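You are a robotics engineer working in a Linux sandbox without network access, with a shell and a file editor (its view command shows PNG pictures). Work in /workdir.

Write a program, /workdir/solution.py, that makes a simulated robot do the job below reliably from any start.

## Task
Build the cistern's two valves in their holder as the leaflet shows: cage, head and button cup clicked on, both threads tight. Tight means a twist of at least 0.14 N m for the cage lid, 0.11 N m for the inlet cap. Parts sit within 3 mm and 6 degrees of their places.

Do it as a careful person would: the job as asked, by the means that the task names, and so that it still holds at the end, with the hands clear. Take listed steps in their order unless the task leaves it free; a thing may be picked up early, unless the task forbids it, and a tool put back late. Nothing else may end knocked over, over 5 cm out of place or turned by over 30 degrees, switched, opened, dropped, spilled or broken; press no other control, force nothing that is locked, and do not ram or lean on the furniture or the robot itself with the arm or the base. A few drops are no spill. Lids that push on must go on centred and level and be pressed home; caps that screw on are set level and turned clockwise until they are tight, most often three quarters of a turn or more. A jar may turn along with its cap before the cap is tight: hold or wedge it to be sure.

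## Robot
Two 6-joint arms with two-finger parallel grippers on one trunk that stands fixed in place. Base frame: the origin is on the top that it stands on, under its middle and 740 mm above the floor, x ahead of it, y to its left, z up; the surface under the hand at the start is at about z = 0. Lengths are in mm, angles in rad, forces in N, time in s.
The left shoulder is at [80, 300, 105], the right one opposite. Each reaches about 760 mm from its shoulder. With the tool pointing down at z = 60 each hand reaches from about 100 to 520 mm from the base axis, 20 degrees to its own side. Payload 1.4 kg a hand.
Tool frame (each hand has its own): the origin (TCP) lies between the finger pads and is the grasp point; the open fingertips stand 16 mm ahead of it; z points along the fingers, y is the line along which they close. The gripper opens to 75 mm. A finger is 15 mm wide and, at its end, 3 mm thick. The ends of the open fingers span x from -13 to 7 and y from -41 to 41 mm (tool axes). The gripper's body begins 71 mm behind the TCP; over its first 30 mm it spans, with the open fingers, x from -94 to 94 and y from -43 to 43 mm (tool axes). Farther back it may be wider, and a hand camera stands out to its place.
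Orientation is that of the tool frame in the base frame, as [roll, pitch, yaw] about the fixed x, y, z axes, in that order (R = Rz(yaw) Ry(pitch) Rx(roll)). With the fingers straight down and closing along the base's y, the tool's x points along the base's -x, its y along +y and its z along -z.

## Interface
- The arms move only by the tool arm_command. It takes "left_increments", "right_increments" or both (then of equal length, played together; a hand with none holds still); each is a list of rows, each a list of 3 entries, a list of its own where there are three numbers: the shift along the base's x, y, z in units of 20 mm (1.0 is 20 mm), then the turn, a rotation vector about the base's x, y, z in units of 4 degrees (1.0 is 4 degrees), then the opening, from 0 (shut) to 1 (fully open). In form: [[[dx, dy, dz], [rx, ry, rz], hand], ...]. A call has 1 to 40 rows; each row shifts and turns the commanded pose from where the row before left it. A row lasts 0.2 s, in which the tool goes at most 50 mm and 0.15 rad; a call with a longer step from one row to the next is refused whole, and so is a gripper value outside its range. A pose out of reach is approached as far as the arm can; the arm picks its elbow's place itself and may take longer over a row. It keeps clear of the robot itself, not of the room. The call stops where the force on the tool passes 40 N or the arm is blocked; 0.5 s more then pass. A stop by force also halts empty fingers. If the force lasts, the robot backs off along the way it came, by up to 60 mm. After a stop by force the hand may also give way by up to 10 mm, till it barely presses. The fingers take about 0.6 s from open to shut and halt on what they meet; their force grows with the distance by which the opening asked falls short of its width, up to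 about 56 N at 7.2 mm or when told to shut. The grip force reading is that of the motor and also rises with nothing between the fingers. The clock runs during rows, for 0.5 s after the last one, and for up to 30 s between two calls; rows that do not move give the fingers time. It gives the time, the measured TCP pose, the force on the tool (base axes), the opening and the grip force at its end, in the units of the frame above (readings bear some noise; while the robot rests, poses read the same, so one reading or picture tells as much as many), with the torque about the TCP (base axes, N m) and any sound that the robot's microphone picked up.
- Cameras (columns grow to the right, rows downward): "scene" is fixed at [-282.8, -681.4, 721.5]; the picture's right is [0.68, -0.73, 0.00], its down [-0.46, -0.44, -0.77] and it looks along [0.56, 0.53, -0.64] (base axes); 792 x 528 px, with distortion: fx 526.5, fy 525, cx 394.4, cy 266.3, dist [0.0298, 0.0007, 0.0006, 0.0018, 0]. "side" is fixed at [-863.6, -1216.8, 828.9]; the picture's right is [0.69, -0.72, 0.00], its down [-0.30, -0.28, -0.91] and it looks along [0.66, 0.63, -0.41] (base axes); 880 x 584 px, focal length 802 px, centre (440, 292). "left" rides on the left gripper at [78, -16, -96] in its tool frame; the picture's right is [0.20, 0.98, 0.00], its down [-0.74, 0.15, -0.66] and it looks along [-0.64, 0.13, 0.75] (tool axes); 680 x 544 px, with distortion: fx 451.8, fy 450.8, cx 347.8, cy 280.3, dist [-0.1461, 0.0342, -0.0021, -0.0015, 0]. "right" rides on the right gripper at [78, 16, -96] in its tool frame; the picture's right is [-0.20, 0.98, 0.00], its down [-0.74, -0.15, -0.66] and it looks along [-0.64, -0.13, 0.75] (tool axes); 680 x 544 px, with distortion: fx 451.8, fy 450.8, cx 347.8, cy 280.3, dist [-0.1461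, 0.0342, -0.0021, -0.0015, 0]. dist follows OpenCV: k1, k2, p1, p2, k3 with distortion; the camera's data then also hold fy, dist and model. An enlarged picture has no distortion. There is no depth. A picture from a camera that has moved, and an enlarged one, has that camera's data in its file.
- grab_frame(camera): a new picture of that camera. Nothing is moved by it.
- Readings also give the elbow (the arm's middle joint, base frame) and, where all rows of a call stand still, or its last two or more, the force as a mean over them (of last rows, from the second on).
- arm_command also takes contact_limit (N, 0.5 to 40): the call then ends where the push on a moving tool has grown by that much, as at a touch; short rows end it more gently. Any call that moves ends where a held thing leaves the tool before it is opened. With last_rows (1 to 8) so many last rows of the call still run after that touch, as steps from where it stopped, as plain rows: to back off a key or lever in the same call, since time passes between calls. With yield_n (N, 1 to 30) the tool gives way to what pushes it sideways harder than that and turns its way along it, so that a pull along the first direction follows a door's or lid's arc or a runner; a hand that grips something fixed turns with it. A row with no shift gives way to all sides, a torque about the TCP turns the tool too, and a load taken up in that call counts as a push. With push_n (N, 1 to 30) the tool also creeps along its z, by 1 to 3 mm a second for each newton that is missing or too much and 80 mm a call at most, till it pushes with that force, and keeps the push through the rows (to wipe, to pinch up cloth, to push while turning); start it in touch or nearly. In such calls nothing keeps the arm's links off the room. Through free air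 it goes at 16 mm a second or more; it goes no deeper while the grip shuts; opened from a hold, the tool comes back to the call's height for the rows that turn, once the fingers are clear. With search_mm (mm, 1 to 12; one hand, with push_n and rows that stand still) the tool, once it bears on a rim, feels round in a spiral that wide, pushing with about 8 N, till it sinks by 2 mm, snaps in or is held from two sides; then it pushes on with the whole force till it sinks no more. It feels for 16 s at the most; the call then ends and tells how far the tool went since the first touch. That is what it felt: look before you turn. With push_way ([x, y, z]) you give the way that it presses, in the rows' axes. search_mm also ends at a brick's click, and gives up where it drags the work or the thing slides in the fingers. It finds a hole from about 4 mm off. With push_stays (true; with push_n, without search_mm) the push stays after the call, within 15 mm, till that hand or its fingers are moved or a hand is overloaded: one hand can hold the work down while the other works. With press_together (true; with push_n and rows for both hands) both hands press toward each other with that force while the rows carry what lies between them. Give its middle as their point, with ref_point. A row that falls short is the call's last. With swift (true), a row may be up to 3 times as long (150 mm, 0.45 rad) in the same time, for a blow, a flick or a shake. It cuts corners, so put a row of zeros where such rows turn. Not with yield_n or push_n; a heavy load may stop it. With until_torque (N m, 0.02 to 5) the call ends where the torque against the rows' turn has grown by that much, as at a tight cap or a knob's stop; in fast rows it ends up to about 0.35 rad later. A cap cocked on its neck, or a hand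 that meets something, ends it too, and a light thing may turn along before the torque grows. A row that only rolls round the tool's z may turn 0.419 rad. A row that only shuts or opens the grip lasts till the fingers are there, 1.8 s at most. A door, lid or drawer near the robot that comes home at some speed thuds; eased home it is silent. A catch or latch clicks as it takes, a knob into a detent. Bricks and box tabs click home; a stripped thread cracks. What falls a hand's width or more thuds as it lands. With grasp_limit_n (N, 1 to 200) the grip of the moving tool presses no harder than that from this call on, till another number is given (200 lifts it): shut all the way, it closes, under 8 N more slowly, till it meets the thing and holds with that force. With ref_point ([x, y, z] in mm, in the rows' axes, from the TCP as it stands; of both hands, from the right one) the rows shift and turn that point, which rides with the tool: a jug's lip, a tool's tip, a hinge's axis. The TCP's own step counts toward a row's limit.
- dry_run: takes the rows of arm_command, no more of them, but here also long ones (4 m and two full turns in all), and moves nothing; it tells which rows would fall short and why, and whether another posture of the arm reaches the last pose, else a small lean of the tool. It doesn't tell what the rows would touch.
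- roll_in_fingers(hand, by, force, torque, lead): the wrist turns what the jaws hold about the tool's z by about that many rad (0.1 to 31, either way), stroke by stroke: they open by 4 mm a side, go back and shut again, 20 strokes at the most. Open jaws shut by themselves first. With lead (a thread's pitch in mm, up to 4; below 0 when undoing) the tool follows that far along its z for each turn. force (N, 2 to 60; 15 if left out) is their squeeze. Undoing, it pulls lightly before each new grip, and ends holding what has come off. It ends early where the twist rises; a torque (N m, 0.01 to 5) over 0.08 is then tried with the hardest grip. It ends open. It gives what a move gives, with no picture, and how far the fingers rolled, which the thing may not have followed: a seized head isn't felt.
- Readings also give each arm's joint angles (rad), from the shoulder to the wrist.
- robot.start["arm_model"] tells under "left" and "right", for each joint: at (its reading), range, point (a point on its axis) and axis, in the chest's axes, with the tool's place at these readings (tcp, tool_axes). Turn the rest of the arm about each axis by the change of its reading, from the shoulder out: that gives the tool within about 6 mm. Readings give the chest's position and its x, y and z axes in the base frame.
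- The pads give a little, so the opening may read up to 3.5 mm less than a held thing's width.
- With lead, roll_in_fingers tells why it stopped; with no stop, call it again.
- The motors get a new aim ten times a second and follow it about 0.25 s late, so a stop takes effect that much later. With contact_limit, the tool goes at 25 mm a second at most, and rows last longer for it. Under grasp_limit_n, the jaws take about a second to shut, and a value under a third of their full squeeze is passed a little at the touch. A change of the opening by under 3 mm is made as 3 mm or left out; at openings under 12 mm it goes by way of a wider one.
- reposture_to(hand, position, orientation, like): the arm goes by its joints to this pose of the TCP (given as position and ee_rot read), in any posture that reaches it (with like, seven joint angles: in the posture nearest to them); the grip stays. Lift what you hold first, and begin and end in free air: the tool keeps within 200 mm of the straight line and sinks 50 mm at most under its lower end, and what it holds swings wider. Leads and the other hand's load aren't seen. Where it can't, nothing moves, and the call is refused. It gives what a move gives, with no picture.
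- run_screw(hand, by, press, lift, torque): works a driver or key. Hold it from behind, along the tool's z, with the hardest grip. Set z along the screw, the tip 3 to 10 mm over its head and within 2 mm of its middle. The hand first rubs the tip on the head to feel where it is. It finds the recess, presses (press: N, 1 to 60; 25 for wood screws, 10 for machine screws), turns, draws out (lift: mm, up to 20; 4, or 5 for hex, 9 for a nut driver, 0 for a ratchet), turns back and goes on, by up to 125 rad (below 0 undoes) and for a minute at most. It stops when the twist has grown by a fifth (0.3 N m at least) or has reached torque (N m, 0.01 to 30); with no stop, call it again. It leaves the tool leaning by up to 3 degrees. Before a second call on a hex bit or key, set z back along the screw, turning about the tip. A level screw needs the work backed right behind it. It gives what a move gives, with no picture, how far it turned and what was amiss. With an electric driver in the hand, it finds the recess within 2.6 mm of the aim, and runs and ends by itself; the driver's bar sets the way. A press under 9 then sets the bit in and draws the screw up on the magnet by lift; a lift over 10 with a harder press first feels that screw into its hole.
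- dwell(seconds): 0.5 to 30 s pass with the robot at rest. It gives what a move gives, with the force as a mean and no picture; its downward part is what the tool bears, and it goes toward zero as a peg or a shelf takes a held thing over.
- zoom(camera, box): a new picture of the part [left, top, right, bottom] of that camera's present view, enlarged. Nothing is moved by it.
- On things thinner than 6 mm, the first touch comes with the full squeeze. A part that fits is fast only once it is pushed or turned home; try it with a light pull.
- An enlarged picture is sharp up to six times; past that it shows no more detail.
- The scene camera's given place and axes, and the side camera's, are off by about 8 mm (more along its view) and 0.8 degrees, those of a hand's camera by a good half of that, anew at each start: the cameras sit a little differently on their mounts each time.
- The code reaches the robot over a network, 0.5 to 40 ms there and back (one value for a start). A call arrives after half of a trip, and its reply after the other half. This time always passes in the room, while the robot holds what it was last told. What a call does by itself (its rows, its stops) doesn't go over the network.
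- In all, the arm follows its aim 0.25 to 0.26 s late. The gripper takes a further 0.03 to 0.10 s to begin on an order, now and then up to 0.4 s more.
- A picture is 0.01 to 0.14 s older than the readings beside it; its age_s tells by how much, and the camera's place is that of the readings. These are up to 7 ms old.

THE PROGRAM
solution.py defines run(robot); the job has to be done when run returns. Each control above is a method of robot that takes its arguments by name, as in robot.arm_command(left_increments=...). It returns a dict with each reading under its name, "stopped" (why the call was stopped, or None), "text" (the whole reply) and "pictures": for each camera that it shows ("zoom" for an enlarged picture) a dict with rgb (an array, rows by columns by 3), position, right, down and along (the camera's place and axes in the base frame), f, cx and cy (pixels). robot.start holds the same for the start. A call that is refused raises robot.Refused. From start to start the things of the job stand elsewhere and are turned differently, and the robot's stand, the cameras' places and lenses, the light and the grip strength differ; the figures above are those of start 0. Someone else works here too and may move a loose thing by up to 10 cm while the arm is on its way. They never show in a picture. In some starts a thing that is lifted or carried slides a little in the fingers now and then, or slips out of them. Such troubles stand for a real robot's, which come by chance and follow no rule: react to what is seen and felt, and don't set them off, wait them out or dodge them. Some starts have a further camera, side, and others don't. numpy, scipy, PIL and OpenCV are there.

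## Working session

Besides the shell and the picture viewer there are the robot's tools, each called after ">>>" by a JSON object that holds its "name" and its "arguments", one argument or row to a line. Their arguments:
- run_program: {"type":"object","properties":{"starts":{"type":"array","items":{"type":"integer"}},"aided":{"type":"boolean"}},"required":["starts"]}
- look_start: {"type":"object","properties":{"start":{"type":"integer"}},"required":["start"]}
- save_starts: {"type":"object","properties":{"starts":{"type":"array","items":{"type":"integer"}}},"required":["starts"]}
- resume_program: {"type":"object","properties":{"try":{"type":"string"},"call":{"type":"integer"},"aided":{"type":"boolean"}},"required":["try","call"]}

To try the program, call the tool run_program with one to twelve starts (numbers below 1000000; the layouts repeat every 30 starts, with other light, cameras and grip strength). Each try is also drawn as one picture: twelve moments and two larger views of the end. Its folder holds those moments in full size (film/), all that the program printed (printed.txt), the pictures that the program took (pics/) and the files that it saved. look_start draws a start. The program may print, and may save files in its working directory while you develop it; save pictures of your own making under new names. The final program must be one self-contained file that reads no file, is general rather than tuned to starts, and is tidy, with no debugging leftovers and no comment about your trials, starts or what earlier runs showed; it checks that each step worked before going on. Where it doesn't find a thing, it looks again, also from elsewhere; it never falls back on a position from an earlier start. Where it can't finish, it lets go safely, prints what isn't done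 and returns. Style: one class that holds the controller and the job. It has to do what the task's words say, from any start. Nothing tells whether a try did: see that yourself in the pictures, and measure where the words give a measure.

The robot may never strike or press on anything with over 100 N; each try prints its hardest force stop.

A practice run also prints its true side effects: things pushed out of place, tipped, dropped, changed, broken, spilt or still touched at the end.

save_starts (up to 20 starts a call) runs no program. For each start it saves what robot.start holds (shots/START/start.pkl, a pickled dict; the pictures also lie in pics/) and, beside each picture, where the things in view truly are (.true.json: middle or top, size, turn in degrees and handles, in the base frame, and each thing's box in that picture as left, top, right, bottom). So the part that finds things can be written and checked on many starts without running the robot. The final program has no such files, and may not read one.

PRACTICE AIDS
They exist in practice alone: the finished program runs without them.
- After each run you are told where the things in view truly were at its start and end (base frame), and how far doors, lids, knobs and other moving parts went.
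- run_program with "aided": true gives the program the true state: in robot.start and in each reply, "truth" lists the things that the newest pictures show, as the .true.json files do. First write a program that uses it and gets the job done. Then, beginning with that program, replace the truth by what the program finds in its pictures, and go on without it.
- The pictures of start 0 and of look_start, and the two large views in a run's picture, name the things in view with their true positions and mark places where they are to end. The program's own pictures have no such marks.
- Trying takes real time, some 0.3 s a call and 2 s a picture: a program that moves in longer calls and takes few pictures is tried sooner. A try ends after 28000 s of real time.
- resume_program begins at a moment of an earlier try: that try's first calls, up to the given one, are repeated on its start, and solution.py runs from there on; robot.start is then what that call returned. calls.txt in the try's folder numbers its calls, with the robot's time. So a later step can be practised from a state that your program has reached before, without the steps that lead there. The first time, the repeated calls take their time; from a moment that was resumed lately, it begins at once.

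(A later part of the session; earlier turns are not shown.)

```bash
cd /workdir; cat src/5_see.py src/6_plan.py
```

```text
    # ------------------------------------------------------------ seeing

    def take_view(self, hand, around=None):
        """A new picture of that hand's camera, placed by the arm's present calibration. With 'around', it is the
        enlarged surroundings of that point as a watching hand sees them."""
        if around is None:
            picture = self.call('grab_frame', camera=hand)['pictures'][hand]
        else:
            picture = self.call('zoom', camera=hand, box=self.zoom_box(hand, around))['pictures']['zoom']
        view = make_view(picture, np.median(self.tables[hand][:25], 0))
        self.tables[hand].append(view.table)
        view.shot = self.watching[hand] or SimpleNamespace(hand=hand, q=joints(hand, view.pose @ self.stated_mount[hand]),
                                                           play=self.play[hand], index=None)
        mask = finger_mask(view, self.mount[hand], self.width(hand))
        (x0, y0), (x1, y1) = project(view, apply(self.mount[hand], [(6, -30, -56), (6, 30, -56)]))
        rows, columns = np.ogrid[:mask.shape[0], :mask.shape[1]]
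        mask[rows > y0 + (columns - x0) * (y1 - y0) / (x1 - x0)] = 1
        view.fingers = cv2.dilate(mask, np.ones((int(view.f / 50),) * 2, np.uint8)) > 0
        other = other_hand(hand)
        middles, table, frames = self.spheres(other, self.posture(other), self.width(other))
        view.arm = np.c_[apply(self.tool(other) @ inverse(frames[-1]), middles), table[:, 3]]
        self.place_view(view)
        return view

    def zoom_box(self, hand, point):
        lens = self.robot.start['pictures'][hand]
        x, y, z = apply(self.mount[hand] @ inverse(self.tool(hand)), point)
        squared = (x * x + y * y) / (z * z)
        scale = lens['f'] / z * (1 + lens['dist'][0] * squared + lens['dist'][1] * squared ** 2)
        size = np.array(lens['rgb'].shape[1::-1])
        half = size / 2 * np.clip(.28 * lens['f'] / z, 1 / 6, .9)
        middle = np.clip(np.array([x, y]) * scale + (lens['cx'], lens['cy']), half, size - half)
        return [int(edge) for edge in np.r_[middle - half, middle + half]]

    def place_view(self, view):
        shot = view.shot
        view.tool = changed(true_pose(shot.hand, shot.q, self.errors[shot.hand]), shot.play)
        view.pose = view.tool @ inverse(self.mount[shot.hand])

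    def add_thing(self, name, pose, sigma):
        """Notes a thing at a new place; sigma tells how far it may be from there (about its middle)."""
        thing = SimpleNamespace(name=name, pose=pose, prior=pose, sigma=np.array(sigma, float), index=len(self.things),
                                hits=0, misses=0, quality=0)
        self.things.append(thing)
        return thing

    def note(self, view, thing, relative, offset, spread):
        """Keeps a measurement of a thing's pose in the camera's frame; offset and spread are about its middle."""
        if view.shot.index is None:
            view.shot.index = len(self.shots)
            self.shots.append(view.shot)
        self.sightings.append((view.shot.index, thing.index, relative @ shift(shape(thing.name).middle), offset,
                               np.linalg.inv(np.linalg.cholesky(spread))))

    def add_sighting(self, view, thing, fit):
        model = shape(thing.name)
        carry = adjoint(shift(model.middle))
        spread = np.linalg.inv(carry.T @ fit.information @ carry * .5 + np.diag([1e-2] * 3 + [1e-6] * 3))
        floor = np.diag([(.15 / max(model.radius, model.height / 2)) ** 2] * 3 + [.15 ** 2] * 3)
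        sight = inverse(fit.relative)[:3, 3] - model.middle
        size = .15 if thing.name in self.known else 1 if thing.name in SOFT else .3
        floor[3:, 3:] += np.outer(sight, sight) * (size / model.radius) ** 2
        self.note(view, thing, fit.relative, spread @ carry.T @ fit.pull * .5, spread + floor)
        thing.hits, thing.misses, thing.quality = thing.hits + 1, 0, max(thing.quality, quality(fit))

    def adjust(self, view):
        """Brings the arms' errors and the things' poses into best agreement with all sightings so far."""
        shot, thing, seen, offset, whiten = (np.array(column) for column in zip(*self.sightings))
        side = np.array([HANDS.index(s.hand) for s in self.shots])
        q, count, size = np.array([s.q for s in self.shots]), len(shot), len(ARM_ERRORS)
        middles = shift([shape(t.name).middle for t in self.things])
        period = np.array([shape(t.name).period for t in self.things])[thing]
        priors = np.array([t.prior for t in self.things])
        axes = adjoint(heading(priors))
        mounts = inverse(np.array([self.mount[hand] for hand in HANDS]))[side[shot]]
        sigma = np.r_[ARM_ERRORS, ARM_ERRORS, np.ravel([t.sigma for t in self.things]), np.tile(PLAY, len(q))]

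        def spread_over(values, columns, total):
            return sparse.bsr_matrix((values, columns, np.arange(count + 1)), shape=(6 * count, total * values.shape[2]))

        for _ in range(4):
            tools = np.zeros((size + 1, len(q), 4, 4))
            for i, hand in enumerate(HANDS):
                varied = self.errors[hand] + np.r_[np.zeros((1, size)), np.diag(ARM_ERRORS) * .01]
                tools[:, side == i] = true_pose(hand, q[side == i], varied[:, None])
            by_error = np.moveaxis(change(tools[:1], tools[1:]), 0, -1) / (ARM_ERRORS * .01)
            play = np.array([s.play for s in self.shots])
            poses = np.array([t.pose for t in self.things]) @ middles
            tool = changed(tools[0], play)[shot]
            back = inverse(tool @ mounts @ seen)
            d = back @ poses[thing]
            spin = np.where(period, wrap(np.arctan2(d[:, 1, 0], d[:, 0, 0]), period + 1e-9), offset[:, 2])
            residual = (whiten @ (np.c_[-d[:, 1, 2], d[:, 0, 2], spin, d[:, :3, 3]] - offset)[..., None])[..., 0]
            weight = 1 / np.sqrt(1 + (residual ** 2).sum(1) / 20)
            by_thing, by_tool = (whiten * weight[:, None, None] @ adjoint(back @ shift(p[:, :3, 3]))
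                                 for p in (poses[thing], tool))
            jacobian = sparse.hstack([spread_over(-by_tool @ by_error[shot], side[shot], 2),
                                      spread_over(by_thing @ axes[thing], thing, len(self.things)),
                                      spread_over(-by_tool, shot, len(q))]).tocsr() @ sparse.diags(sigma)
            moved = change(priors @ middles, poses)[:, None] @ axes
            state = np.r_[self.errors['left'], self.errors['right'], moved.ravel(), play.ravel()] / sigma
            step = sigma * spsolve((jacobian.T @ jacobian + sparse.identity(len(sigma))).tocsc(),
                                   -jacobian.T @ (residual * weight[:, None]).ravel() - state)
            for i, hand in enumerate(HANDS):
                self.errors[hand] = self.errors[hand] + step[i * size:(i + 1) * size]
            step = step[2 * size:].reshape(-1, 6)
            for t, pose in zip(self.things, changed(poses, (axes @ step[:len(poses), :, None])[..., 0]) @ inverse(middles)):
                t.pose = pose if shape(t.name).period else unspun(pose, t.prior)
            for s, e in zip(self.shots, step[len(poses):]):
                s.play = s.play + e
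            if norm(step[:, 3:]).max() < .6:
                break
        self.play[view.shot.hand] = view.shot.play
        self.place_view(view)

    def obstacles(self):
        """The things that can hide others."""
        things = list(self.known.values())
        if self.held:
            things.append(SimpleNamespace(name=self.held.name, pose=self.held_pose()))
        if self.leaflet:
            things.append(SimpleNamespace(name='leaflet', pose=self.known['holder'].pose @ self.leaflet.place
                                          @ turn('y', LEAFLET_LEAN)))
        return things

    def doubt(self, view):
        """How far off, in mm, a known thing may appear in that picture."""
        if view.shot.index is not None:
            return 4
        return 5 + 30 / (1 + sum(s.hand == view.shot.hand for s in self.shots)) ** 1.5

    def fit_near(self, view, name, pose, doubt, loose=False):
        tilt = .2 if loose else .015 + doubt / 800
        sigma = (tilt, tilt, .2 if loose or shape(name).period else tilt, doubt, doubt, 8 if loose else doubt / 2)
        return fit_shape(view, name, pose, shift(apply(pose, shape(name).middle)), sigma, self.obstacles())

    def fit_afresh(self, view, name, pose, doubt, loose):
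        """Fits a thing whose pose is only roughly known."""
        fit = self.fit_near(view, name, pose, doubt, loose)
        if fit and loose and quality(fit) > .25:
            fit = best_fit(lambda start: self.fit_near(view, name, start, doubt, loose), view, fit.pose, (), (6, 12))
        if fit and name in PEGS and quality(fit) > .4:
            fit = best_spin(lambda start: self.fit_near(view, name, start, 5, loose), fit)
        return fit

    def track(self, view, thing):
        """Fits a known thing where it is expected."""
        name, pose, model, doubt = thing.name, thing.pose, shape(thing.name), self.doubt(view)
        if not thing.hits and name not in self.built:
            doubt = 16
        points = apply(inverse(view.pose) @ pose, model.edges[::9, :3])
        within = (abs(project(view, points) - view.centre) < view.centre).all(1)
        if not (within & (points[:, 2] > 60) & (points[:, 2] < 1.3 * view.f)).any():
            return None
        if doubt > 6:
            steps = np.mgrid[-doubt:doubt + .1:2, -doubt:doubt + .1:2].reshape(2, -1).T
            poses = shift(steps @ view.pose[:3, :2].T) @ pose
            score = rank_poses(view, name, poses, np.where(view.fingers, np.nan, colour_map(view, model.colour)))
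            pose = poses[(score - .003 * norm(steps)).argmax()]
        fit, loose = self.fit_near(view, name, pose, doubt), abs(pose[2, 2]) < .99
        if fit and name not in self.built and (not thing.hits or loose and quality(fit) < SURE):
            fit = max(fit, self.fit_afresh(view, name, pose, max(doubt, 8), loose) or fit, key=quality)
        return fit

    def follow(self, view):
        """Measures the known things anew; gives the fits, good or bad, by name."""
        fits, waiting = {}, list(self.known.values())
        for needed in (FOUND, TRACKED)[self.doubt(view) < 6:]:
            count = len(self.sightings)
            for thing in waiting:
                fits[thing.name] = fit = self.track(view, thing)
                if fit and quality(fit) >= needed:
                    self.add_sighting(view, thing, fit)
            waiting = [thing for thing in waiting if fits[thing.name] and quality(fits[thing.name]) < needed]
            if len(self.sightings) > count:
                self.adjust(view)
        return {name: fit for name, fit in fits.items() if fit}

    def forget(self, name):
        """A thing is no longer where it was; the place is still kept off until it is found again."""
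        self.last_seen[name] = self.known.pop(name)

    def missing(self):
        return [name for name in ('holder', *BLOCKS, *PARTS)
                if name not in self.known and not (self.held and self.held.name == name)]

    def observe(self, hand):
        """Takes a picture, measures the known things in it anew and searches it for the missing ones."""
        view = self.take_view(hand)
        view.fits = self.follow(view)
        for name, fit in view.fits.items():
            if fit.share > .7 and quality(fit) < .35 and name not in ('holder', *self.built) and view.shot.index is not None:
                self.known[name].misses += 1 + (fit.filled < .15)
                if self.known[name].misses > 1:
                    self.forget(name)
        if not self.held:
            for group in (['holder'], BLOCKS, PARTS):
                self.search(view, [name for name in self.missing() if name in group])
        return view

    def proposals(self, view, name, match, state, level):
        """The poses, resting on a level face, that best explain the matching pixels."""
        model, rest = shape(name), shift(0, 0, level) @ rests(name)[state]
        big = model.colour == 'wood' or state == 'lying' and model.height > 60
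        pixels = np.mgrid[0:match.shape[1]:8 if big else 4, 0:match.shape[0]:8 if big else 4].reshape(2, -1).T
        size = int(min(model.radius, 12 if big else 30) * 2.5)
        pixels = pixels[cv2.blur(np.nan_to_num(match), (size, size))[pixels[:, 1], pixels[:, 0]] > (.4 if big else .1)]
        rays = np.c_[(pixels - view.centre) / view.f, np.ones(len(pixels))] @ view.pose[:3, :3].T
        depth = (apply(rest, model.middle)[2] - view.pose[2, 3]) / np.minimum(rays[:, 2], -1e-6)
        spots = (view.pose[:3, 3] + rays * depth[:, None])[(depth > 80) & (depth < 600)] * (1, 1, 0)
        spots = spots[self.on_table(spots)]
        cells = np.rint(spots / (12 if name == 'holder' else 5 if big else 2))
        spots = spots[np.unique(cells @ (1e4, 1, 0), return_index=True)[1]]
        angles = np.radians(np.arange(-70, 71, 5) if name == 'holder' else np.arange(0, 90, 10) if name in BLOCKS
                            else np.arange(0, 360, 7.5 if big else 20) if state == 'lying' else [0])
        poses = (shift(spots[::len(spots) * len(angles) // 30000 + 1])[:, None] @ (turn('z', angles) @ rest)).reshape(-1, 4, 4)
        score = rank_poses(view, name, poses, match) if len(poses) else np.zeros(1)
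        for _ in range(3):
            if score.max() < .3:
                break
            pose = poses[score.argmax()]
            middle = apply(pose, model.middle)
            score[(norm(apply(poses, model.middle) - middle) < model.radius) & (poses[:, :3, 2] @ pose[:3, 2] > 0)] = 0
            if big:
                x, y, angle = np.mgrid[-8:8.1:2, -8:8.1:2, -.08:.081:.02].reshape(3, -1)
                nearby = shift(middle) @ shift(x, y, 0) @ turn('z', angle) @ shift(-middle) @ pose
                pose = nearby[rank_poses(view, name, nearby, match).argmax()]
            yield pose

    def on_table(self, spots):
        """Which spots lie where the job's things can be."""
        ok = (spots[:, 0] > -20) & (spots[:, 0] < 900) & (abs(spots[:, 1]) < 850)
        if 'holder' in self.known:
            spots = apply(inverse(self.known['holder'].pose), spots)
            ok &= (abs(spots[:, 1]) < 620) & (spots[:, 0] > -480) & (spots[:, 0] < 300)
        if self.leaflet:
            x, y, _ = apply(inverse(self.leaflet.place), spots).T
            ok &= (x < 5) | (abs(y) > LEAFLET_WIDTH / 2)
        return ok

    def search(self, view, names):
        """Looks for things whose place is not known and notes those that match well."""
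        unknown = view.fingers.astype(np.uint8)
        for thing in self.known.values():
            points = apply(inverse(view.pose) @ thing.pose, shape(thing.name).edges[::5, :3])
            if points[:, 2].min() > 30 and (thing.name in PARTS or set(names) & set(BLOCKS)):
                cv2.fillConvexPoly(unknown, np.int32(cv2.convexHull(np.float32(project(view, points)))), 1)
< truncated lines 248-377 >
...ost, keep_off=(), on_the_way=(), suits=lambda q: True):
        """Goes to the viewpoint of the lowest cost that suits and has room and a free path."""
        q, room, tried = self.viewpoints[hand].q, self.room(hand, keep_off), 0
        order = np.argsort(cost)[:np.isfinite(cost).sum()]
        for first in range(0, len(order), 200):
            some = q[order[first:first + 200]]
            for goal in islice(filter(suits, some[self.gap(hand, some, np.full(len(some), 4), room) > 22]), 2):
                try:
                    return self.travel(hand, goal, 4, on_the_way)
                except Setback:
                    tried += 1
                    if tried > 4:
                        raise
        raise Setback('there is no free place to look from')

    def survey(self, needed, views, focus=None):
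        """Looks over the table, first around the focus, until the needed things are found or all of it has been
        seen. Meanwhile the hands stay higher than any part that is still missing."""
        cells = np.mgrid[0:800:35, -840:841:35, 10:11].reshape(3, -1).T.astype(float)
        cells = cells[np.minimum(*(norm(cells - base) for base in ARM_BASE.values())) < 780]
        unseen = np.ones(len(cells)) if focus is None else .05 + 4 * np.exp(-(norm((cells - focus)[:, :2]) / 150) ** 2)
        for _ in range(views):
            missing = self.missing()
            if self.leaflet and not set(needed) & set(missing):
                return
            weight = unseen * self.on_table(cells)
            if 'holder' not in self.known:
                weight *= .2 + (abs(cells[:, 0] - 400) < 120)
            elif not self.leaflet:
                x, y, _ = apply(inverse(self.known['holder'].pose), cells).T
                weight += .3 * (abs(x - 150) < 60) * (abs(y) < 300)
            height = max(shape(name).height for name in ['holder', *missing]) + 2
            costs = {}
            for hand in HANDS:
                pool = self.viewpoints[hand]
                some = self.rng.permutation(np.flatnonzero(pool.low > height + 22))[:1200]
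                costs[hand] = np.full(len(pool.q), np.inf)
                costs[hand][some] = (-coverage(pool.cameras[some], cells[weight > 0]) @ weight[weight > 0]
                                     / (1 + travel_distance(pool.q[some], self.posture(hand)) / 2000))
            hand = min(HANDS, key=lambda h: np.sort(costs[h])[10] * (1 + self.rng.uniform(0, .3)))
            slab = [solid(shift(500, 0, 0), 370, 1000, 0, height)]
            above = self.gap(hand, self.posture(hand)[None], [self.width(hand)], pack(slab))[0] > 0
            self.take_post(hand, costs[hand], slab, slab * int(above))
            view = self.observe(hand)
            unseen *= 1 - coverage(view.pose[None], cells)[0] * np.where(hidden(view, cells, self.obstacles()), .4, .85)
            if not self.leaflet:
                bare = cv2.blur(colour_map(view, 'table') * (abs(view.light) < .7), (5, 5)) > .7
                self.glimpses.append(SimpleNamespace(shot=view.shot, f=view.f, centre=view.centre, bare=bare & ~view.fingers))
                if 'holder' in self.known:
                    self.find_leaflet()

    def make_way(self, hand, tools, spot, radius=25, square=False):
        """Has the other hand wait clear of this one at those tool poses, where it sees a circle around the spot past
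        this hand at the first of them, and from another side than this hand's camera. A square peg's spin
        shows only when it is seen across a corner."""
        idle, postures = other_hand(hand), true_joints(hand, np.array(tools), self.errors[hand])
        keep_off = [s for q in postures for s in self.arm_solids(hand, q)]
        pool = self.viewpoints[idle]
        cameras = np.r_[pool.cameras, [self.tool(idle) @ inverse(self.mount[idle])]]
        x, y, z = apply(inverse(cameras), spot).T
        sight, far = unit(cameras[:, :3, 3] - spot), norm(cameras[:, :3, 3] - spot)
        cost = 20 * (np.maximum(abs(x / z) - .45, 0) + np.maximum(abs(y / z + .3) - .15, 0)) + 100 * (z < 0)
        cost += 8 * (sight[:, 2] - .45) ** 2 + np.maximum(abs(far - 320) - 70, 0) / 80
        cost += 1.5 * (sight @ unit(apply(tools[0] @ inverse(self.mount[hand]), (0, 0, 0)) - spot)) ** 2
        cost += np.maximum(norm(cameras[:, :2, 3] - ARM_BASE[idle][:2]) - 250, 0) / 200
        if square:
            cost += 20 * np.maximum(abs(unit(sight @ self.known['holder'].pose[:3, :2])).max(1) - .9, 0)
        cost[:-1] += np.maximum(240 - pool.low, 0) / 100
        some = np.r_[np.argsort(cost[:-1])[:600], -1]
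        middles, table, _ = self.spheres(hand, postures, np.full(len(postures), self.width(hand)), self.load(hand))
        stacks = [np.c_[apply(self.known[name].pose, part_spheres(name)[:, :3]), part_spheres(name)[:, 3]]
                  for name in self.built if norm(self.known[name].pose[:2, 3] - spot[:2]) > 60]
        shade = behind_spheres(cameras[some, :3, 3], spot + circle(radius, 0)[::int(radius / 2) + 1, :3],
                               np.vstack([np.c_[middles[0], table[:, 3]][table[:, 4] + abs(table[:, 5]) > 1], *stacks]))
        cost += 8
        cost[some] += 8 * (shade.mean(1) - 1)

        def leaves_room(q):
            return sphere_gaps(middles, table[:, 3], pack(self.arm_solids(idle, q)), table=False).min() > 12

        if not (self.watching[idle] and leaves_room(self.posture(idle)) and cost[-1] < np.sort(cost)[10] + 1):
            self.take_post(idle, cost[:-1], keep_off, suits=leaves_room)
            self.send(idle, [self.aim[idle]] * 2)
            self.watching[idle] = self.observe(idle).shot

    def watch(self, hand, spot=None):
        """Measures the known things in a new picture; a watching hand can enlarge a spot."""
        view = self.take_view(hand, spot)
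        view.fits = self.follow(view)
        return view

    # ------------------------------------------------------------ choosing holds

    def place_of(self, name):
        """Where the part belongs, by what it goes on."""
        step = STEPS[name]
        return self.known[step.on].pose @ shift(0, step.y, step.seat)

    def is_on(self, name, pose):
        """Is a part at that pose already on its rod or neck, so that it can only go on from there?"""
        step, off = STEPS[name], inverse(self.place_of(name)) @ pose
        return (step.joint not in ('laid', 'peg') and norm(off[:2, 3]) < 5 and off[2, 2] > .992
                and off[2, 3] < step.entry - step.seat - 4)

    def strain(self, hand, tools, opening, room, wanted=True, force=0):
        """How awkward each of the wanted tool poses is: infinite where it is out of reach or touches something."""
        q = true_joints(hand, tools, self.errors[hand])
        margin = joint_margin(q)
        if force:
            margin = np.minimum(margin, joint_margin(q + bend(hand, q, (0, 0, -force))) + .05)
        cost, ok = np.full(margin.shape, np.inf), (margin > .06) & wanted
        if ok.any():
            gap = self.gap(hand, q[ok], np.broadcast_to(opening, ok.shape)[ok], room, weighted=True)
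            cost[ok] = np.where(gap > .6, 4 * np.exp(-abs(gap) / 1.2) + 4 * np.exp(-margin[ok] / .15), np.inf)
        return cost

    def taking(self, hand, name, pose):
        """The cost of each hold on the part at that pose, and the opening to come with."""
        kinds, room = grasps(name), pack(self.scenery(name) + solids_of(name, pose))
        tools = pose @ kinds.tools
        wide, narrow = (np.minimum(kinds.width + extra, FULL_OPENING) for extra in (24, 13))
        level = abs(tools[..., 2, 1]) < .55
        first = self.strain(hand, tools, wide, room, level)
        second = self.strain(hand, tools, narrow, room, level & (first > 1.2)) + .8
        return np.minimum(first, second) + 4 * tools[..., 2, 1] ** 2, np.where(first < second, wide, narrow)

    def placing(self, hand, name, rest, tools, width):
        """The cost of each hold for setting the part on its place or down at a rest, and how far above that the
        fingers must let go of it."""
        step, place = STEPS[name], self.place_of(name) if rest is None else rest
        rise, joint = (step.entry - step.seat, step.joint) if rest is None else (10, 'laid')
        room, tools = pack(self.scenery(name) + solids_of(name, place)), place @ tools
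        opening = np.minimum(width + RELEASE, FULL_OPENING)
        above = self.strain(hand, shift(0, 0, rise + ABOVE) @ tools, opening, room, abs(tools[..., 2, 1]) < .55)
        cost, drops = np.full(above.shape, np.inf), np.zeros(above.shape)
        for drop in {'laid': (0, 2.5), 'slid': (0, 3, *range(10, int(rise) - 25, 10))}.get(joint, (0,)):
            extra = .4 * (drop > 0) + drop / 40
            this = extra + self.strain(hand, shift(0, 0, drop) @ tools, opening, room,
                                       np.isfinite(above) & (cost > extra + .5), 25 * (joint in ('tight', 'click')))
            drops[this < cost], cost = drop, np.minimum(cost, this)
        if joint == 'thread':
            cost += 2 - clockwise_room(np.isfinite(cost)) / 4
        return cost + above + 4 * tools[..., 2, 1] ** 2, drops

    def way_out(self, hand, tool, opening, room):
        """The cost of the best straight way between a tool pose and a clear one nearby, and that pose."""
        back, up = -tool[:3, 2], np.array([0, 0, 1])
        ways = unit(np.array([back, back + up, up, back * (1, 1, .2)]))
        tools = shift(ways[:, None] * np.array([[5], [11], [19], [29], [41], [55]])) @ tool
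        cost = self.strain(hand, tools, opening, room).max(1) + (0, .1, .3, .3)
        gap = self.gap(hand, true_joints(hand, tools[:, -1], self.errors[hand]), np.full(4, opening), room)
        cost += np.maximum(14 - gap, 0) / 5
        return cost.min(), tools[cost.argmin(), -1]

    def free_rests(self, name, pose):
        """Poses at clear spots of the table where a part taken at that pose can be put down to be taken anew."""
        spots = np.mgrid[130:560:20, -520:521:20, 60:61].reshape(3, -1).T.astype(float)
        spots = spots[self.on_table(spots)]
        room = pack(self.scenery(name))
        upright = name != 'inlet riser'
        states = ['upright'] * upright + ['lying'] * int(pose[2, 2] < .7 and 'lying' in rests(name))
        found = []
        for state in states:
            poses = shift(spots * (1, 1, 0))[:, None] @ turn('z', SPINS[::3] if state == 'lying' else [0]) @ rests(name)[state]
            poses = poses.reshape(-1, 4, 4)
            balls = part_spheres(name)[::3]
            middles = apply(poses, balls[:, :3])
            middles[..., 2] = np.maximum(middles[..., 2], 12)
            gap = sphere_gaps(middles, balls[:, 3], room, 70, table=False).min(1)
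            cost = np.where(gap > 22, (70 - gap) / 15, np.inf) + norm(poses[:, :2, 3] - (330, 0)) / 150
            for _ in range(8 if state == 'upright' else 14):
                if np.isfinite(cost.min()):
                    found.append(poses[cost.argmin()])
                    cost += 2 * np.exp(-(norm(poses[:, :3, 3] - found[-1][:3, 3]) / 110) ** 2) + 2 * (
                        state == 'lying') * (poses[:, :3, 2] @ found[-1][:3, 2] > .9)
        return found

    def plan(self, name, boldness):
        """The hand and hold to take a part with, and the rest to take it to if no hold serves both where it is and
        where it belongs. Boldness mixes chance into the choice."""
        kinds, pose = grasps(name), self.known[name].pose
        on = self.is_on(name, pose)
        if on:
            self.known[name].pose = self.known[name].prior = pose = unspun(pose, self.place_of(name))
        first, openings = map(np.array, zip(*(self.taking(hand, name, pose) for hand in HANDS)))
        first += kinds.cost[:, None] + self.rng.uniform(0, boldness, first.shape)
        last = np.array([self.placing(hand, name, None, kinds.tools, kinds.width)[0] for hand in HANDS])
        turns = np.min([np.roll(last, k, -1) for k in range(0, 1 if on else len(SPINS), 6 if name in PEGS else 1)], 0)
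        costs, stops = [first + turns], [None]
        if costs[0].min() > 5 and not on:
            stops += self.free_rests(name, pose)
            there = [np.array([self.taking(hand, name, rest)[0].min(1) for hand in HANDS]) for rest in stops[1:]]
            onward = [(cost + kinds.cost + last.min(2)).min() for cost in there]
            for cost, direct in zip(there, onward):
                further = min((cost + kinds.cost + other).min() + beyond for other, beyond in zip(there, onward))
                costs.append(first + cost[..., None] + min(direct, further + 4) + 2.5)
        costs, best = np.array(costs), None
        room, lifted = pack(self.scenery()), pack(self.scenery(name))
        for index in np.argsort(costs, axis=None)[:120]:
            stop, side, kind, spin = index = np.unravel_index(index, costs.shape)
            if not np.isfinite(costs[index]) or best and costs[index] > best.cost - .3:
                break
            hand, hold, opening = HANDS[side], kinds.tools[kind, spin], openings[side, kind, spin]
            cost, standoff = self.way_out(hand, pose @ hold, opening, room)
            cost += self.strain(hand, shift(0, 0, [12, 25, LIFT]) @ pose @ hold, kinds.width[kind, 0], lifted).max()
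            if costs[index] + cost / 2 < (best.cost if best else np.inf):
                best = SimpleNamespace(cost=costs[index] + cost / 2, hand=hand, hold=hold, opening=opening,
                                       width=kinds.width[kind, 0], standoff=standoff, rest=stops[stop])
        if not best:
            raise Setback('no hand can take it')
        return best

    def plan_release(self, rest):
        """The held part's pose when it is let go, with its best spin, and the tool's way out from there."""
        held, name = self.held, self.held.name
        place = self.place_of(name) if rest is None else rest
        spins = SPINS[::6] if name in PEGS and rest is None else SPINS
        if rest is not None and rest[2, 2] < .7:
            spins = spins + np.arctan2(held.grip[1, 0], held.grip[1, 1])
        tools = turn('z', spins) @ inverse(held.grip)
        costs, drops = self.placing(held.hand, name, rest, tools, np.array(held.width))
        costs += travel_distance(true_joints(held.hand, place @ tools, self.errors[held.hand]), self.posture(held.hand)) / 1500
        room, opening, best = pack(self.scenery() + solids_of(name, place)), min(held.width + RELEASE, FULL_OPENING), None
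        for i in np.argsort(costs)[:min(6, np.isfinite(costs).sum())]:
            cost, _ = self.way_out(held.hand, shift(0, 0, drops[i]) @ place @ tools[i], opening, room)
            if costs[i] + cost / 2 < (best[0] if best else np.inf):
                best = costs[i] + cost / 2, place @ turn('z', spins[i]), drops[i]
        if not best:
            raise Setback('it cannot be set down with this hold')
        return best[1:]
```

```bash
cd /workdir; cat src/3_more.py; cat dev/harness.py dev/e_res.py dev/e_job.py dev/res.sh dev/ed.py dev/lg.py
```

```text
def quality(fit):
    """How well a fit matches, from 0 to 1."""
    colour = fit.filled * (1 - .6 * fit.spilled)
    return (.6 * fit.rim + .4 * fit.creases) * min(1, .4 + colour) * min(1, 1.3 - .1 * fit.strain)


def best_fit(fit_from, view, pose, across, along=()):
    """The fit from a pose or, unless that is sure, the best from starts beside it: by so many mm across the view and
    along the thing's axis."""
    fit = fit_from(pose)
    if fit and quality(fit) < SURE:
        moves = [r * way for r in across for way in view.pose[:3, :2].T] + [r * pose[:3, 2] for r in along]
        fit = max(filter(None, [fit, *(fit_from(shift(side * move) @ pose) for move in moves for side in (-1, 1))]),
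                  key=quality)
    return fit


def best_spin(fit_from, fit):
    """The best fit of a part with a square peg, from starts that are turned about its axis."""
    turned = [fit_from(fit.pose @ turn('z', angle)) for angle in np.radians([0, 22, 45, -22])]
    return max(filter(None, [fit, *turned]), key=lambda f: f.rim + f.creases)


def coverage(cameras, points):
    """How well each pose of a hand's camera shows each point on the table, past the shut fingers."""
    x, y, z = np.moveaxis(apply(np.float32(inverse(cameras)), points).astype(np.float32), -1, 0)
    far = np.sqrt(x * x + y * y + z * z)
    within = (abs(x) < .65 * z) & (y > -.52 * z) & (y < .3 * z) & (abs(x) > (y + .25 * z) * .6)
    return within * np.clip((540 - far) / 160, 0, 1) * np.clip(cameras[:, 2, 3:] / far * 5 - 2, 0, 1)


# ---------------------------------------------------------------- room to move

@lru_cache(None)
def hand_spheres(hand):
    """Spheres that cover a shut gripper: middle (tool frame), radius, how many times the fingertips' room they need,
    and their share of the opening."""
    spheres = [(-82, side * 14, -56, 13, 3, side / 2) for side in (-1, 1)]
    for z in (13, 8.5, 3, -4, -12, -22, -34, -47):
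        front, back, inner, outer = (np.interp(-z, -FINGER[:, 0], FINGER[:, k]) for k in range(1, 5))
        radius = (outer - inner) / 2
        spheres += [(x, side * (inner + radius), z, radius + .2, 1 - min(z, 0) / 25, side / 2) for side in (-1, 1)
                    for x in np.linspace(back + radius, front - radius, int((front - back) / (2 * radius + 2.5)) + 2)]
    spheres += [(x, y, -79, 20, 3, 0) for x in (-80, -57, -34, -12) for y in (-30, -10, 10, 30)]
    side = 16 if hand == 'right' else -16
    spheres += [(x, side, -112 + (x + 15) / 6, 12, 3, 0) for x in (10, 30, 50)] + [(80, side, -99, 20, 3, 0)]
    return np.array(spheres + [(-TCP_OFFSET, 0, z, 33, 4, 0) for z in (-105, -135)])


# The same for the frames at the shoulder, the elbow and the wrist's first joint.
ARM_SPHERES = [np.array([(0, 0, z, 45, 5, 0) for z in (130, 175, 220, 264)]),
               np.array([(-58 * (1 - u), 0, 14 + 238 * u, 42, 5, 0) for u in np.linspace(0, 1, 7)]),
               np.array([(0, 0, 35, 42, 5, 0), (0, 0, WRIST, 42, 5, 0), (-52, 0, WRIST, 38, 5, 0)])]


@lru_cache(None)
def drums(name):
    """A round part as a few full cylinders: bottom, top and radius."""
    rows = [[0, PEG_LENGTH, PEGS[name] * 1.41]] if name in PEGS else []
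    for bottom, top, _, radius in shape(name).tubes:
        if rows and abs(radius - rows[-1][2]) < 2.5:
            rows[-1][1:] = top, max(radius, rows[-1][2])
        else:
            rows.append([bottom, top, radius])
    return rows


@lru_cache(None)
def part_spheres(name):
    spheres = []
    for bottom, top, radius in drums(name):
        size = min(radius, max((top - bottom) / 2, 7), 14)
        ring = circle(radius - size, 0)[:, :2] if radius > size + 2 else np.zeros((1, 2))
        levels = np.linspace(bottom + size, top - size, int((top - bottom) / size)) if top - bottom > 2.2 * size else [
            (bottom + top) / 2]
        spheres += [(*p, z, size * 1.15, 1, 0) for p in ring[::len(ring) // 8 + 1] for z in levels]
    return np.array(spheres)


def solid(pose, half_x, half_y, bottom, top, radius=0):
    """A box along the pose's z axis, grown sideways by a radius; with no width it is a cylinder."""
    return pose @ shift(0, 0, (bottom + top) / 2), (half_x, half_y, (top - bottom) / 2, radius)


def solids_of(name, pose):
    if name in GASKETS:
        middle, width = grip_spans(name, 5)[1]
        return [solid(pose @ shift(p[:3]), 0, 0, 0, shape(name).height, width / 2) for p in circle(middle, 0)[::5]]
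    if name in PARTS:
        return [solid(pose, 0, 0, *drum) for drum in drums(name)]
    return [solid(pose @ shift(x, y, 0), half_x, half_y, z - half_z, z + half_z)
            for x, y, z, half_x, half_y, half_z in shape(name).boxes]


# The arms' feet and the pole between them.
STAND = [solid(shift(-5, 0, 0), 0, 0, 0, 110, 55), solid(shift(-5, 0, 60) @ turn('y', -.32), 0, 0, 0, 600, 32),
         solid(shift(-100, 0, 0), 0, 0, 560, 760, 110), solid(shift(-400, 0, 0), 150, 1200, 0, 900),
         *[solid(shift(base), *size) for base in ARM_BASE.values() for size in ((0, 0, 0, 150, 48), (36, 102, 0, 5))]]


def pack(solids):
    poses, sizes = (np.array(column, np.float32) for column in zip(*solids))
    return poses[:, :3, 3], poses[:, :3, :3], sizes, np.hypot(norm(sizes[:, :2]) + sizes[:, 3], sizes[:, 2])


def sphere_gaps(centres, radii, room, horizon=35, table=True):
    """For each sphere, its distance from the table or the nearest of the packed solids, up to the horizon."""
    middles, axes, sizes, reach = room
    flat, radii = centres.reshape(-1, 3).astype(np.float32), np.broadcast_to(radii, centres.shape[:-1]).ravel()
    squared = (flat ** 2).sum(1)[:, None] - 2 * flat @ middles.T + (middles ** 2).sum(1)
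    i, j = np.nonzero(squared < (reach + np.float32(radii + horizon)[:, None]) ** 2)
    x, y, z = (abs(np.einsum('nk,nkl->nl', flat[i] - middles[j], axes[j])) - sizes[j, :3]).T

    def combined(a, b):
        return np.hypot(np.maximum(a, 0), np.maximum(b, 0)) + np.minimum(np.maximum(a, b), 0)

    distance = flat[:, 2] + (0 if table else 1000)
    np.minimum.at(distance, i, combined(combined(x, y) - sizes[j, 3], z))
    return np.minimum(distance - radii, horizon).reshape(centres.shape[:-1])


def travel_distance(a, b):
    """About how far, in mm, the hand's farthest corner goes between two postures (joints, and perhaps opening)."""
    return norm((a - b) * (450, 450, 400, 270, 200, 130, .5)[:np.shape(a)[-1]])


def find_path(gap, start, goal, margin, rng):
    """Postures from start to goal whose straight links keep the margin, or less near cramped ends; None if none is
    found. Two trees grow towards each other, and the path is then shortened."""
    ends = gap(np.array([start, goal])) - 1

    def reach(a, b):
        qs = np.linspace(a, b, int(travel_distance(a, b) / 12) + 2)
        near = [end + .12 * travel_distance(qs, q) for end, q in zip(ends, (start, goal))]
        blocked = np.flatnonzero(gap(qs) < np.minimum(np.minimum(*near), margin))
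        return (qs[max(blocked[0] - 2, 0)], False) if len(blocked) else (b, True)

    def grow(tree, target):
        branch = min(tree, key=lambda path: travel_distance(path[-1], target))
        tip, arrived = reach(branch[-1], target)
        if arrived or travel_distance(tip, branch[-1]) > 15:
            tree.append(branch + [tip])
        return tree[-1], arrived

    if reach(start, goal)[1]:
        return [start, goal]
    trees = [[start]], [[goal]]
    for i in range(300):
        target = start + rng.uniform() * (goal - start)
        target[:6] = np.clip(rng.normal(target[:6], min(.25 + i / 100, .9)), JOINT_MIN + .08, JOINT_MAX - .08)
        own, _ = grow(trees[i % 2], target)
        other, met = grow(trees[1 - i % 2], own[-1])
        if met:
            path = (own + other[-2::-1])[::-1 if i % 2 else 1]
            break
    else:
        return None
    for _ in range(12):
        i, j = sorted(rng.choice(len(path) - 1, 2, replace=False))
        a, b = (path[k] + rng.uniform() * (path[k + 1] - path[k]) for k in (i, j))
        if reach(a, b)[1]:
            path[i + 1:j + 1] = [a, b]
    short = [0]
    while short[-1] < len(path) - 1:
        short.append(next(k for k in range(len(path) - 1, short[-1], -1)
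                          if k == short[-1] + 1 or reach(path[short[-1]], path[k])[1]))
    return [path[k] for k in short]


# ---------------------------------------------------------------- ways to hold a part

SPINS = np.radians(np.arange(0, 360, 15))
LIFT, ABOVE = 45, 25        # a part is lifted this far, and carried to this far above where it meets its place
RELEASE = 11                # the fingers open by this much to let go


def clockwise_room(free):
    """For each spin, how many steps of SPINS it can be turned clockwise through free ones (8 at most)."""
    return np.cumprod([np.roll(free, k, -1) for k in range(1, 9)], 0).sum(0)


def grip_spans(name, height):
    """Where the fingers can close on a part at that height: middle and width, across its axis."""
    inner, outer = next((inner, outer) for _, top, inner, outer in shape(name).tubes if height < top)
    return [(side * (inner + outer) / 2, outer - inner) for side in (-1, 1)] if name in GASKETS else [(0, 2 * outer)]


def pad_point(name):
    """Where a part's axis passes between the fingers: low parts are taken with the very tips."""
    tall = shape(name).height > 35.5 and name != 'inlet head'
    return np.array((2.5, 0, 12.3) if name in GASKETS else (-1, 0, 7) if name in PEGS else (-2, 0, 4) if tall else (1, 0, 10))


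@lru_cache(None)
def grasps(name):
    """The kinds of hold on a part: the tool's poses in its frame for all spins about its axis, and a cost for each."""
    kinds = []
    for rank, height in enumerate(STEPS[name].holds):
        for tilt in np.radians([-120, -105, -90, -75, -60, -45, -30, -15, 0, 15, 25, 35, 45, 55, 65, 75, 90, 105, 120]):
            for middle, width in grip_spans(name, height):
                tools = turn('z', SPINS) @ shift(0, middle, height) @ leaning(0, tilt) @ shift(-pad_point(name))
                kinds.append((tools, [width], .3 * rank + .6 * (abs(tilt) - .25) ** 2 + .8 * (tilt < 0)))
    return SimpleNamespace(**dict(zip(('tools', 'width', 'cost'), map(np.array, zip(*kinds)))))


import pickle, time, os, sys, traceback
np.set_printoptions(precision=2, suppress=True, linewidth=220)
def fmt(x):
    if isinstance(x,SimpleNamespace) and hasattr(x,'hold'):
        return 'cost %.1f %s h%.0f t%.0f open %.0f rest %s'%(x.cost,x.hand,(x.hold@shift(1,0,10))[2,3],np.degrees(np.arctan2(-x.hold[2,0],-x.hold[2,2])),x.opening,None if x.rest is None else (x.rest[:2,3].round(),x.rest[:3,2].round(1)))
    if isinstance(x,(float,np.floating)): return '%.2f'%x
    if isinstance(x,np.ndarray) and x.shape==(6,): return 'deg%s mm%s'%(np.degrees(x[:3]).round(1),x[3:].round(1))
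    if isinstance(x,np.ndarray): return str(x.round(1))
    return str(x)
class Dev(ValveBuilder):
    def __init__(s,robot,state=None):
        s.n=0; s.log=[]; s.f=open('out.txt','w'); os.makedirs('v',exist_ok=True); s.t0=time.process_time(); s.pending=[]
        if state:
            s.fastened=set()
            s.__dict__.update(pickle.load(open(state,'rb'))); s.robot=SimpleNamespace(start={**robot.start,'pictures':s.pics0},**{k:getattr(robot,k) for k in('arm_command','grab_frame','zoom','dwell','dry_run')})
        else: super().__init__(robot); s.pics0={h:robot.start['pictures'][h] for h in HANDS}
    def checkpoint(s,tag):
        s.flush(); pickle.dump({k:v for k,v in s.__dict__.items() if k not in('robot','f','log','t0','pending','reading')}|{'reading':{k:v for k,v in s.reading.items() if k!='pictures'}},open('ck_%s.pkl'%tag.replace(' ','_'),'wb')); s.trace('CHECKPOINT',tag,'t%.0f c%.0f'%(s.reading['t'],time.process_time()-s.t0))
        pickle.dump(s.log,open('log.pkl','wb'))
    def trace(s,*a): print(s.n,*map(fmt,a),file=s.f,flush=True)
    def call(s,control,**k):
        if control=='arm_command': s.flush()
        if len(s.log)>BUDGET: raise KeyError('budget')
        r=super().call(control,**k); s.n+=1
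        s.log.append(dict(n=s.n,control=control,args=k,aim={h:s.aim[h].copy() for h in HANDS},lead={h:s.lead[h].copy() for h in HANDS},where=[f.name for f in traceback.extract_stack()[-6:-1]],r={a:b for a,b in r.items() if a not in('pictures','truth')}))
        extra=[l for l in r['text'].split('\n') if not l.startswith(('stops so far','t:','left_','right_','chest','right joints','left joints'))]
        if control=='arm_command' and extra: s.trace('TEXT',' | '.join(extra)[:300])
        return r
    def take_view(s,hand,around=None):
        s.dump(); v=super().take_view(hand,around); v.n=s.n; v.tag=hand[0]+('z' if around is not None else ''); s.pending.append(v); return v
    def flush(s):
        for v in s.pending:
            im=np.uint8(np.clip(v.image,0,255)); txt=[]
            for n,f in getattr(v,'fits',{}).items():
                if not f: continue
                q=quality(f); col=(255,0,255) if q>=TRACKED else (255,255,0)
                for x,y in f.uv[::2]: cv2.circle(im,(int(x*16),int(y*16)),10,col,-1,cv2.LINE_AA,4)
                cv2.putText(im,'%s %.2f'%(n.split()[-1],q),tuple(np.int32(f.uv.mean(0))),0,.6,col,2); txt.append('%s %.2f'%(n,q))
            cv2.imwrite('v/%04d%s.jpg'%(v.n,v.tag),im[:,:,::-1],[1,85])
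        s.pending=[]
    def dump(s):
        os.makedirs('st',exist_ok=True); pickle.dump({k:v for k,v in s.__dict__.items() if k not in('robot','f','log','t0','pending','reading','viewpoints','glimpses','pics0')}|{'reading':{k:v for k,v in s.reading.items() if k!='pictures'}},open('st/%d.pkl'%s.n,'wb'))
    def measure_held(s,watch=None):
        g=s.held.grip; t=super().measure_held(watch); n=s.held.name
        qs=['%s %.2f'%(v.tag,quality(v.fits[n]) if v.fits.get(n) else -1) for v in s.pending[-2:]]
        d=change(g,s.held.grip); o=change(np.eye(4),inverse(s.place_of(n))@t.pose@turn('z',-np.arctan2(*(inverse(s.place_of(n))@t.pose)[[1,0],0])))
        s.trace(' held',*qs,'dg %.1fd %.1f'%(np.degrees(norm(d[:3])),norm(d[3:])),'off %.1fd %.1f %.1f %.1f'%(np.degrees(norm(o[:2])),*o[3:]) if watch is not None else '')
        return t
    def forget(s,name): s.trace('forget',name); super().forget(name)
    def report(s):
        s.trace('known','; '.join('%s %d %.2f %s'%(n.split()[-1],t.hits,t.quality,apply(t.pose,shape(n).middle).round().astype(int)) for n,t in s.known.items()),'MISSING',s.missing(),'leaflet',s.leaflet and (s.leaflet.place[:2,3],np.degrees(s.leaflet.place[1,0]).round()))
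def guarded(b,f):
    try: f()
    except Exception as e: b.trace(repr(e) if isinstance(e,Setback) else traceback.format_exc()[-700:]); print(repr(e)[:100])
    b.flush(); pickle.dump(b.log,open('log.pkl','wb'))
MAXSET=1; BUDGET=600
def run(robot):
    b=Dev(robot,STATE)
    def job():
        for name in list(STEPS)[:N]:
            if name not in b.built: b.build_in(name); b.checkpoint(name)
    guarded(b,job)
N=13
def run(robot):
    b=Dev(robot)
    def job():
        b.leave_start(); b.survey(b.missing(),26); b.report(); b.checkpoint('survey')
        for name in list(STEPS)[:N]:
            b.build_in(name); b.checkpoint(name)
    guarded(b,job)
N=13
#!/bin/bash
# res.sh RUN TAG [tail]: build for resuming at that checkpoint
cd /workdir/dev; d=$(ls -d /workdir/runs/$1* | head -1); python build.py ${3:-e_res.py}; echo "STATE='$d/ck_$2.pkl'" >> /workdir/solution.py; grep "CHECKPOINT ${2//_/ }" $d/out.txt; basename $d
def sub(p,*pairs):
    p='/workdir/src/'+__import__('glob').glob(p+'*.py',root_dir='/workdir/src')[0]; s=open(p).read()
    for a,b in zip(pairs[::2],pairs[1::2]):
        assert s.count(a)==1,(p,a,s.count(a)); s=s.replace(a,b)
    open(p,'w').write(s)
def method(p,name,text):
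    "replaces a whole method/function"
    import re
    p='/workdir/src/'+__import__('glob').glob(p+'*.py',root_dir='/workdir/src')[0]; s=open(p).read()
    m=re.search(r'^( *)def %s\(.*?(?=^\1(?:def |# ---|@|class )|^[^ \n]|\Z)'%name,s,re.S|re.M); assert m,name
    old=m.group(0); tail=old[len(old.rstrip('\n')):]
    open(p,'w').write(s[:m.start()]+(text.strip('\n')+tail if text else '')+s[m.end():])
import sys,pickle,glob
from sol import *
np.set_printoptions(precision=1,suppress=True,linewidth=200)
run=glob.glob(f'/workdir/runs/{sys.argv[1]}*')[0]; a,b=int(sys.argv[2]),int(sys.argv[3])
for l in pickle.load(open(run+'/log.pkl','rb')):
    if a<=l['n']<=b:
        r=l['r']; k=l['args']
        if l['control']!='arm_command': print(l['n'],l['control'],k.get('camera')); continue
        h='left' if 'left_increments' in k else 'right'; rows=k[h+'_increments']
        aim=forward(h,l['aim'][h]); p=np.array(r[h+'_position'])
        print(l['n'],'/'.join(l['where'][-4:-1]),h[0],len(rows),'pos',p,'aim-pos',aim[:3,3]-p,'F',np.array(r[h+'_ft_force']),'w %.1f/%.0f g%.0f'%(r[h+'_width'],rows[-1][2]*75,r[h+'_grip_force']),r['stopped'] or '')
```

```bash
cd /workdir; sed -n 243,382p src/5_see.py
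```

```text
        unknown = view.fingers.astype(np.uint8)
        for thing in self.known.values():
            points = apply(inverse(view.pose) @ thing.pose, shape(thing.name).edges[::5, :3])
            if points[:, 2].min() > 30 and (thing.name in PARTS or set(names) & set(BLOCKS)):
                cv2.fillConvexPoly(unknown, np.int32(cv2.convexHull(np.float32(project(view, points)))), 1)
        fits = []
        for name in names:
            match = colour_map(view, shape(name).colour) * (1 - unknown)
            if name != 'holder':            # floor, wall and furniture are broader than any part
                small = cv2.resize(np.uint8(match > .5), None, fx=.25, fy=.25, interpolation=cv2.INTER_NEAREST)
                broad = cv2.morphologyEx(small, cv2.MORPH_OPEN, np.ones((45, 45), np.uint8), borderValue=0)
                match *= 1 - cv2.resize(broad, match.shape[::-1], interpolation=cv2.INTER_NEAREST)
            if match.sum() < 150:
                continue
            match = np.where(unknown, np.float32('nan'), match)
            for state in ('upright', 'lying')[:1 + (shape(name).height > 100)]:
                for pose in self.proposals(view, name, match, state, 0):
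                    fit = self.fit_afresh(view, name, pose, self.doubt(view), state == 'lying')
                    if fit and quality(fit) * min(1, .3 + fit.share) >= FOUND and fit.free > .25:
                        fit.state, fit.level = state, 0
                        fits.append(fit)
        taken = []
        for fit in sorted(fits, key=lambda f: -quality(f) - .001 * shape(f.name).height):
            hull = cv2.convexHull(np.float32(fit.uv))
            if fit.name in self.known or any(cv2.intersectConvexConvex(hull, other)[0] > .6 * cv2.contourArea(hull)
                                             for other in taken):
                continue
            taken.append(hull)
            self.known[fit.name] = thing = self.add_thing(fit.name, fit.pose, LOOSE)
            self.last_seen.pop(fit.name, None)
            x, y, _ = apply(fit.pose, shape(fit.name).middle)
            rest = unspun(shift(x, y, fit.level) @ heading(fit.pose) @ rests(fit.name)[fit.state], fit.pose)
            if norm(change(rest, fit.pose)[:3]) < .16:
                thing.prior, thing.sigma = rest, LYING if fit.state == 'lying' else STANDING
            self.add_sighting(view, thing, fit)
        if taken:
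            self.adjust(view)

    def seen_bare(self, points):
        """For points on the table: has a picture of the survey shown the bare table there?"""
        bare = np.zeros(len(points), bool)
        for glimpse in self.glimpses:
            self.place_view(glimpse)
            near = apply(inverse(glimpse.pose), points)
            bare |= pixels_at(glimpse.bare, project(glimpse, near), False) & (near[:, 2] > 30) & (norm(near) < 650)
        return bare

    def find_leaflet(self):
        """Places the leaflet behind the holder by the outline that its foot leaves on the bare table."""
        cells = np.mgrid[40:340:4, -400:400:4, 0:1].reshape(3, -1).T
        bare = self.seen_bare(apply(self.known['holder'].pose, cells)).reshape(75, 200)
        x, y, angle = np.mgrid[112:225:4, -108:109:6, -.21:.211:.03].reshape(3, -1)
        places, score = shift(x, y, 0) @ turn('z', angle), 0
        for inward, weight in ((-7, 1), (7, -2)):
            half = LEAFLET_WIDTH / 2 - inward
            foot = [(inward, y, 0) for y in np.linspace(-half, half, 22)]
            foot += [(x, side * half, 0) for x in (12, 22, 32, 42) for side in (-1, 1)]
            i, j = np.moveaxis(np.rint((apply(places, foot)[..., :2] - (40, -400)) / 4).astype(int), -1, 0)
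            score = score + weight * bare[np.clip(i, 0, 74), j].mean(1)
        likely = places[score > score.max() - .05]
        if score.max() > .5 and np.ptp(likely[:, 0, 3]) < 17 and np.ptp(likely[:, 1, 3]) < 25:
            self.leaflet = SimpleNamespace(place=shift(likely[:, :3, 3].mean(0)) @ turn('z', likely[:, 1, 0].mean()))

    def grip_frame(self):
        """The frame at the pads that IN_HAND refers to, in the tool's frame."""
        frame, axis = shift(pad_point(self.held.name)), unit(self.held.grip[:3, 2] * (1, 0, 1))
        frame[:3, :3] = np.c_[np.cross((0, 1, 0), axis), (0, 1, 0), axis]
        return frame

    def measure_held(self, watch=None):
        """Measures the held part in the fingers and against the things around it; the other hand's camera helps
        where it watches that point."""
        held, other = self.held, other_hand(self.held.hand)
        view = self.observe(held.hand)
        frame = view.tool @ self.grip_frame()
        narrowed = min(1, (self.width(held.hand) + .5) / held.width) if held.name in SOFT else 1
        squash = view.tool @ np.diag([1, narrowed, 1, 1]) @ inverse(view.tool)

        def fit_from(moves):
            fits = [fit_shape(view, held.name, frame @ twist(move) @ inverse(frame) @ view.tool @ held.grip, frame,
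                              IN_HAND, self.obstacles(), squash=squash) for move in moves]
            return max(filter(None, fits), key=quality, default=None)

        fit = fit_from([np.zeros(6)])
        if not fit or quality(fit) < FOUND:
            a, x, z = np.mgrid[-1.5:1.51:.05, -9:9.1:3, -24:24.1:3].reshape(3, -1)
            moves = np.c_[0 * a, a, 0 * a, x, 0 * a, z]
            score = rank_poses(view, held.name, frame @ twist(moves) @ inverse(frame) @ view.tool @ held.grip,
                               np.where(view.fingers, np.nan, colour_map(view, shape(held.name).colour)))
            slid = fit_from([*moves[np.argsort(.1 * abs(a) - score)[:6]],
                             *((0, a, 0, x, 0, z) for a in (-.15, 0, .15) for x in (-4, 4) for z in (-7, 0, 7))])
            if slid and quality(slid) > max(TRACKED, quality(fit) + .1 if fit else 0):
                fit, held.grip = slid, inverse(view.tool) @ slid.pose
        thing = self.add_thing(held.name, view.tool @ held.grip, (1, 1, 1, 100, 100, 100))
        carry = adjoint(inverse(held.grip @ shift(shape(held.name).middle)) @ self.grip_frame())
        self.note(view, thing, self.mount[held.hand] @ held.grip, np.zeros(6), carry * np.square(IN_HAND) @ carry.T)
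        view.fits[held.name] = fit
        if fit and quality(fit) >= TRACKED:
            self.add_sighting(view, thing, fit)
        self.adjust(view)
        held.grip = inverse(view.tool) @ thing.pose
        if watch is not None and self.watching[other]:
            side = self.watch(other, watch)

            def fit_aside(start):
                return fit_shape(side, held.name, start, shift(start[:3, 3]), (.04, .04, .15, 3, 3, 3), self.obstacles(), 4,
                                 squash)

            side.fits[held.name] = fit = best_fit(fit_aside, side, thing.pose, (3.5,))
            if fit and held.name in PEGS:
                side.fits[held.name] = fit = best_spin(fit_aside, fit)
                spun = unspun(thing.pose, fit.pose)
                if norm(change(spun, thing.pose)[:3]) > .12 and quality(fit) >= TRACKED:
                    thing = self.add_thing(held.name, spun, (1, 1, 1, 100, 100, 100))
                    self.note(view, thing, inverse(view.pose) @ spun, np.zeros(6), carry * np.square(IN_HAND) @ carry.T)
            if fit and quality(fit) >= TRACKED:
                self.add_sighting(side, thing, fit)
                self.adjust(side)
            self.play[held.hand] = view.shot.play
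            self.place_view(view)
            held.grip = inverse(view.tool) @ thing.pose
        return thing

    # ------------------------------------------------------------ looking around

    def sample_viewpoints(self, hand):
        """Postures in which the camera looks down on the table, the camera's poses and the hand's lowest point."""
        q = self.rng.uniform((-1.9, -1.2, .7, -1.4, -1.25, -1.92), (1.9, 1.2, 2.9, 1.4, 1.25, 1.92), (40000, 6))
        tools = forward(hand, q)
        cameras = tools @ inverse(self.mount[hand])
        corners = apply(tools, [(0, 0, 15), (95, 0, -96), (-100, -50, -70), (-100, 50, -70)])
        keep = (corners[..., 2].min(1) > 70) & (cameras[:, 2, 3] < 500) & (cameras[:, 2, 2] < -.25) & (cameras[:, 0, 3] > 30)
        return SimpleNamespace(q=q[keep], cameras=cameras[keep], low=corners[keep, :, 2].min(1))

    def take_post(self, hand, cost, keep_off=(), on_the_way=(), suits=lambda q: True):
        """Goes to the viewpoint of the lowest cost that suits and has room and a free path."""
        q, room, tried = self.viewpoints[hand].q, self.room(hand, keep_off), 0
        order = np.argsort(cost)[:np.isfinite(cost).sum()]
        for first in range(0, len(order), 200):
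            some = q[order[first:first + 200]]
```

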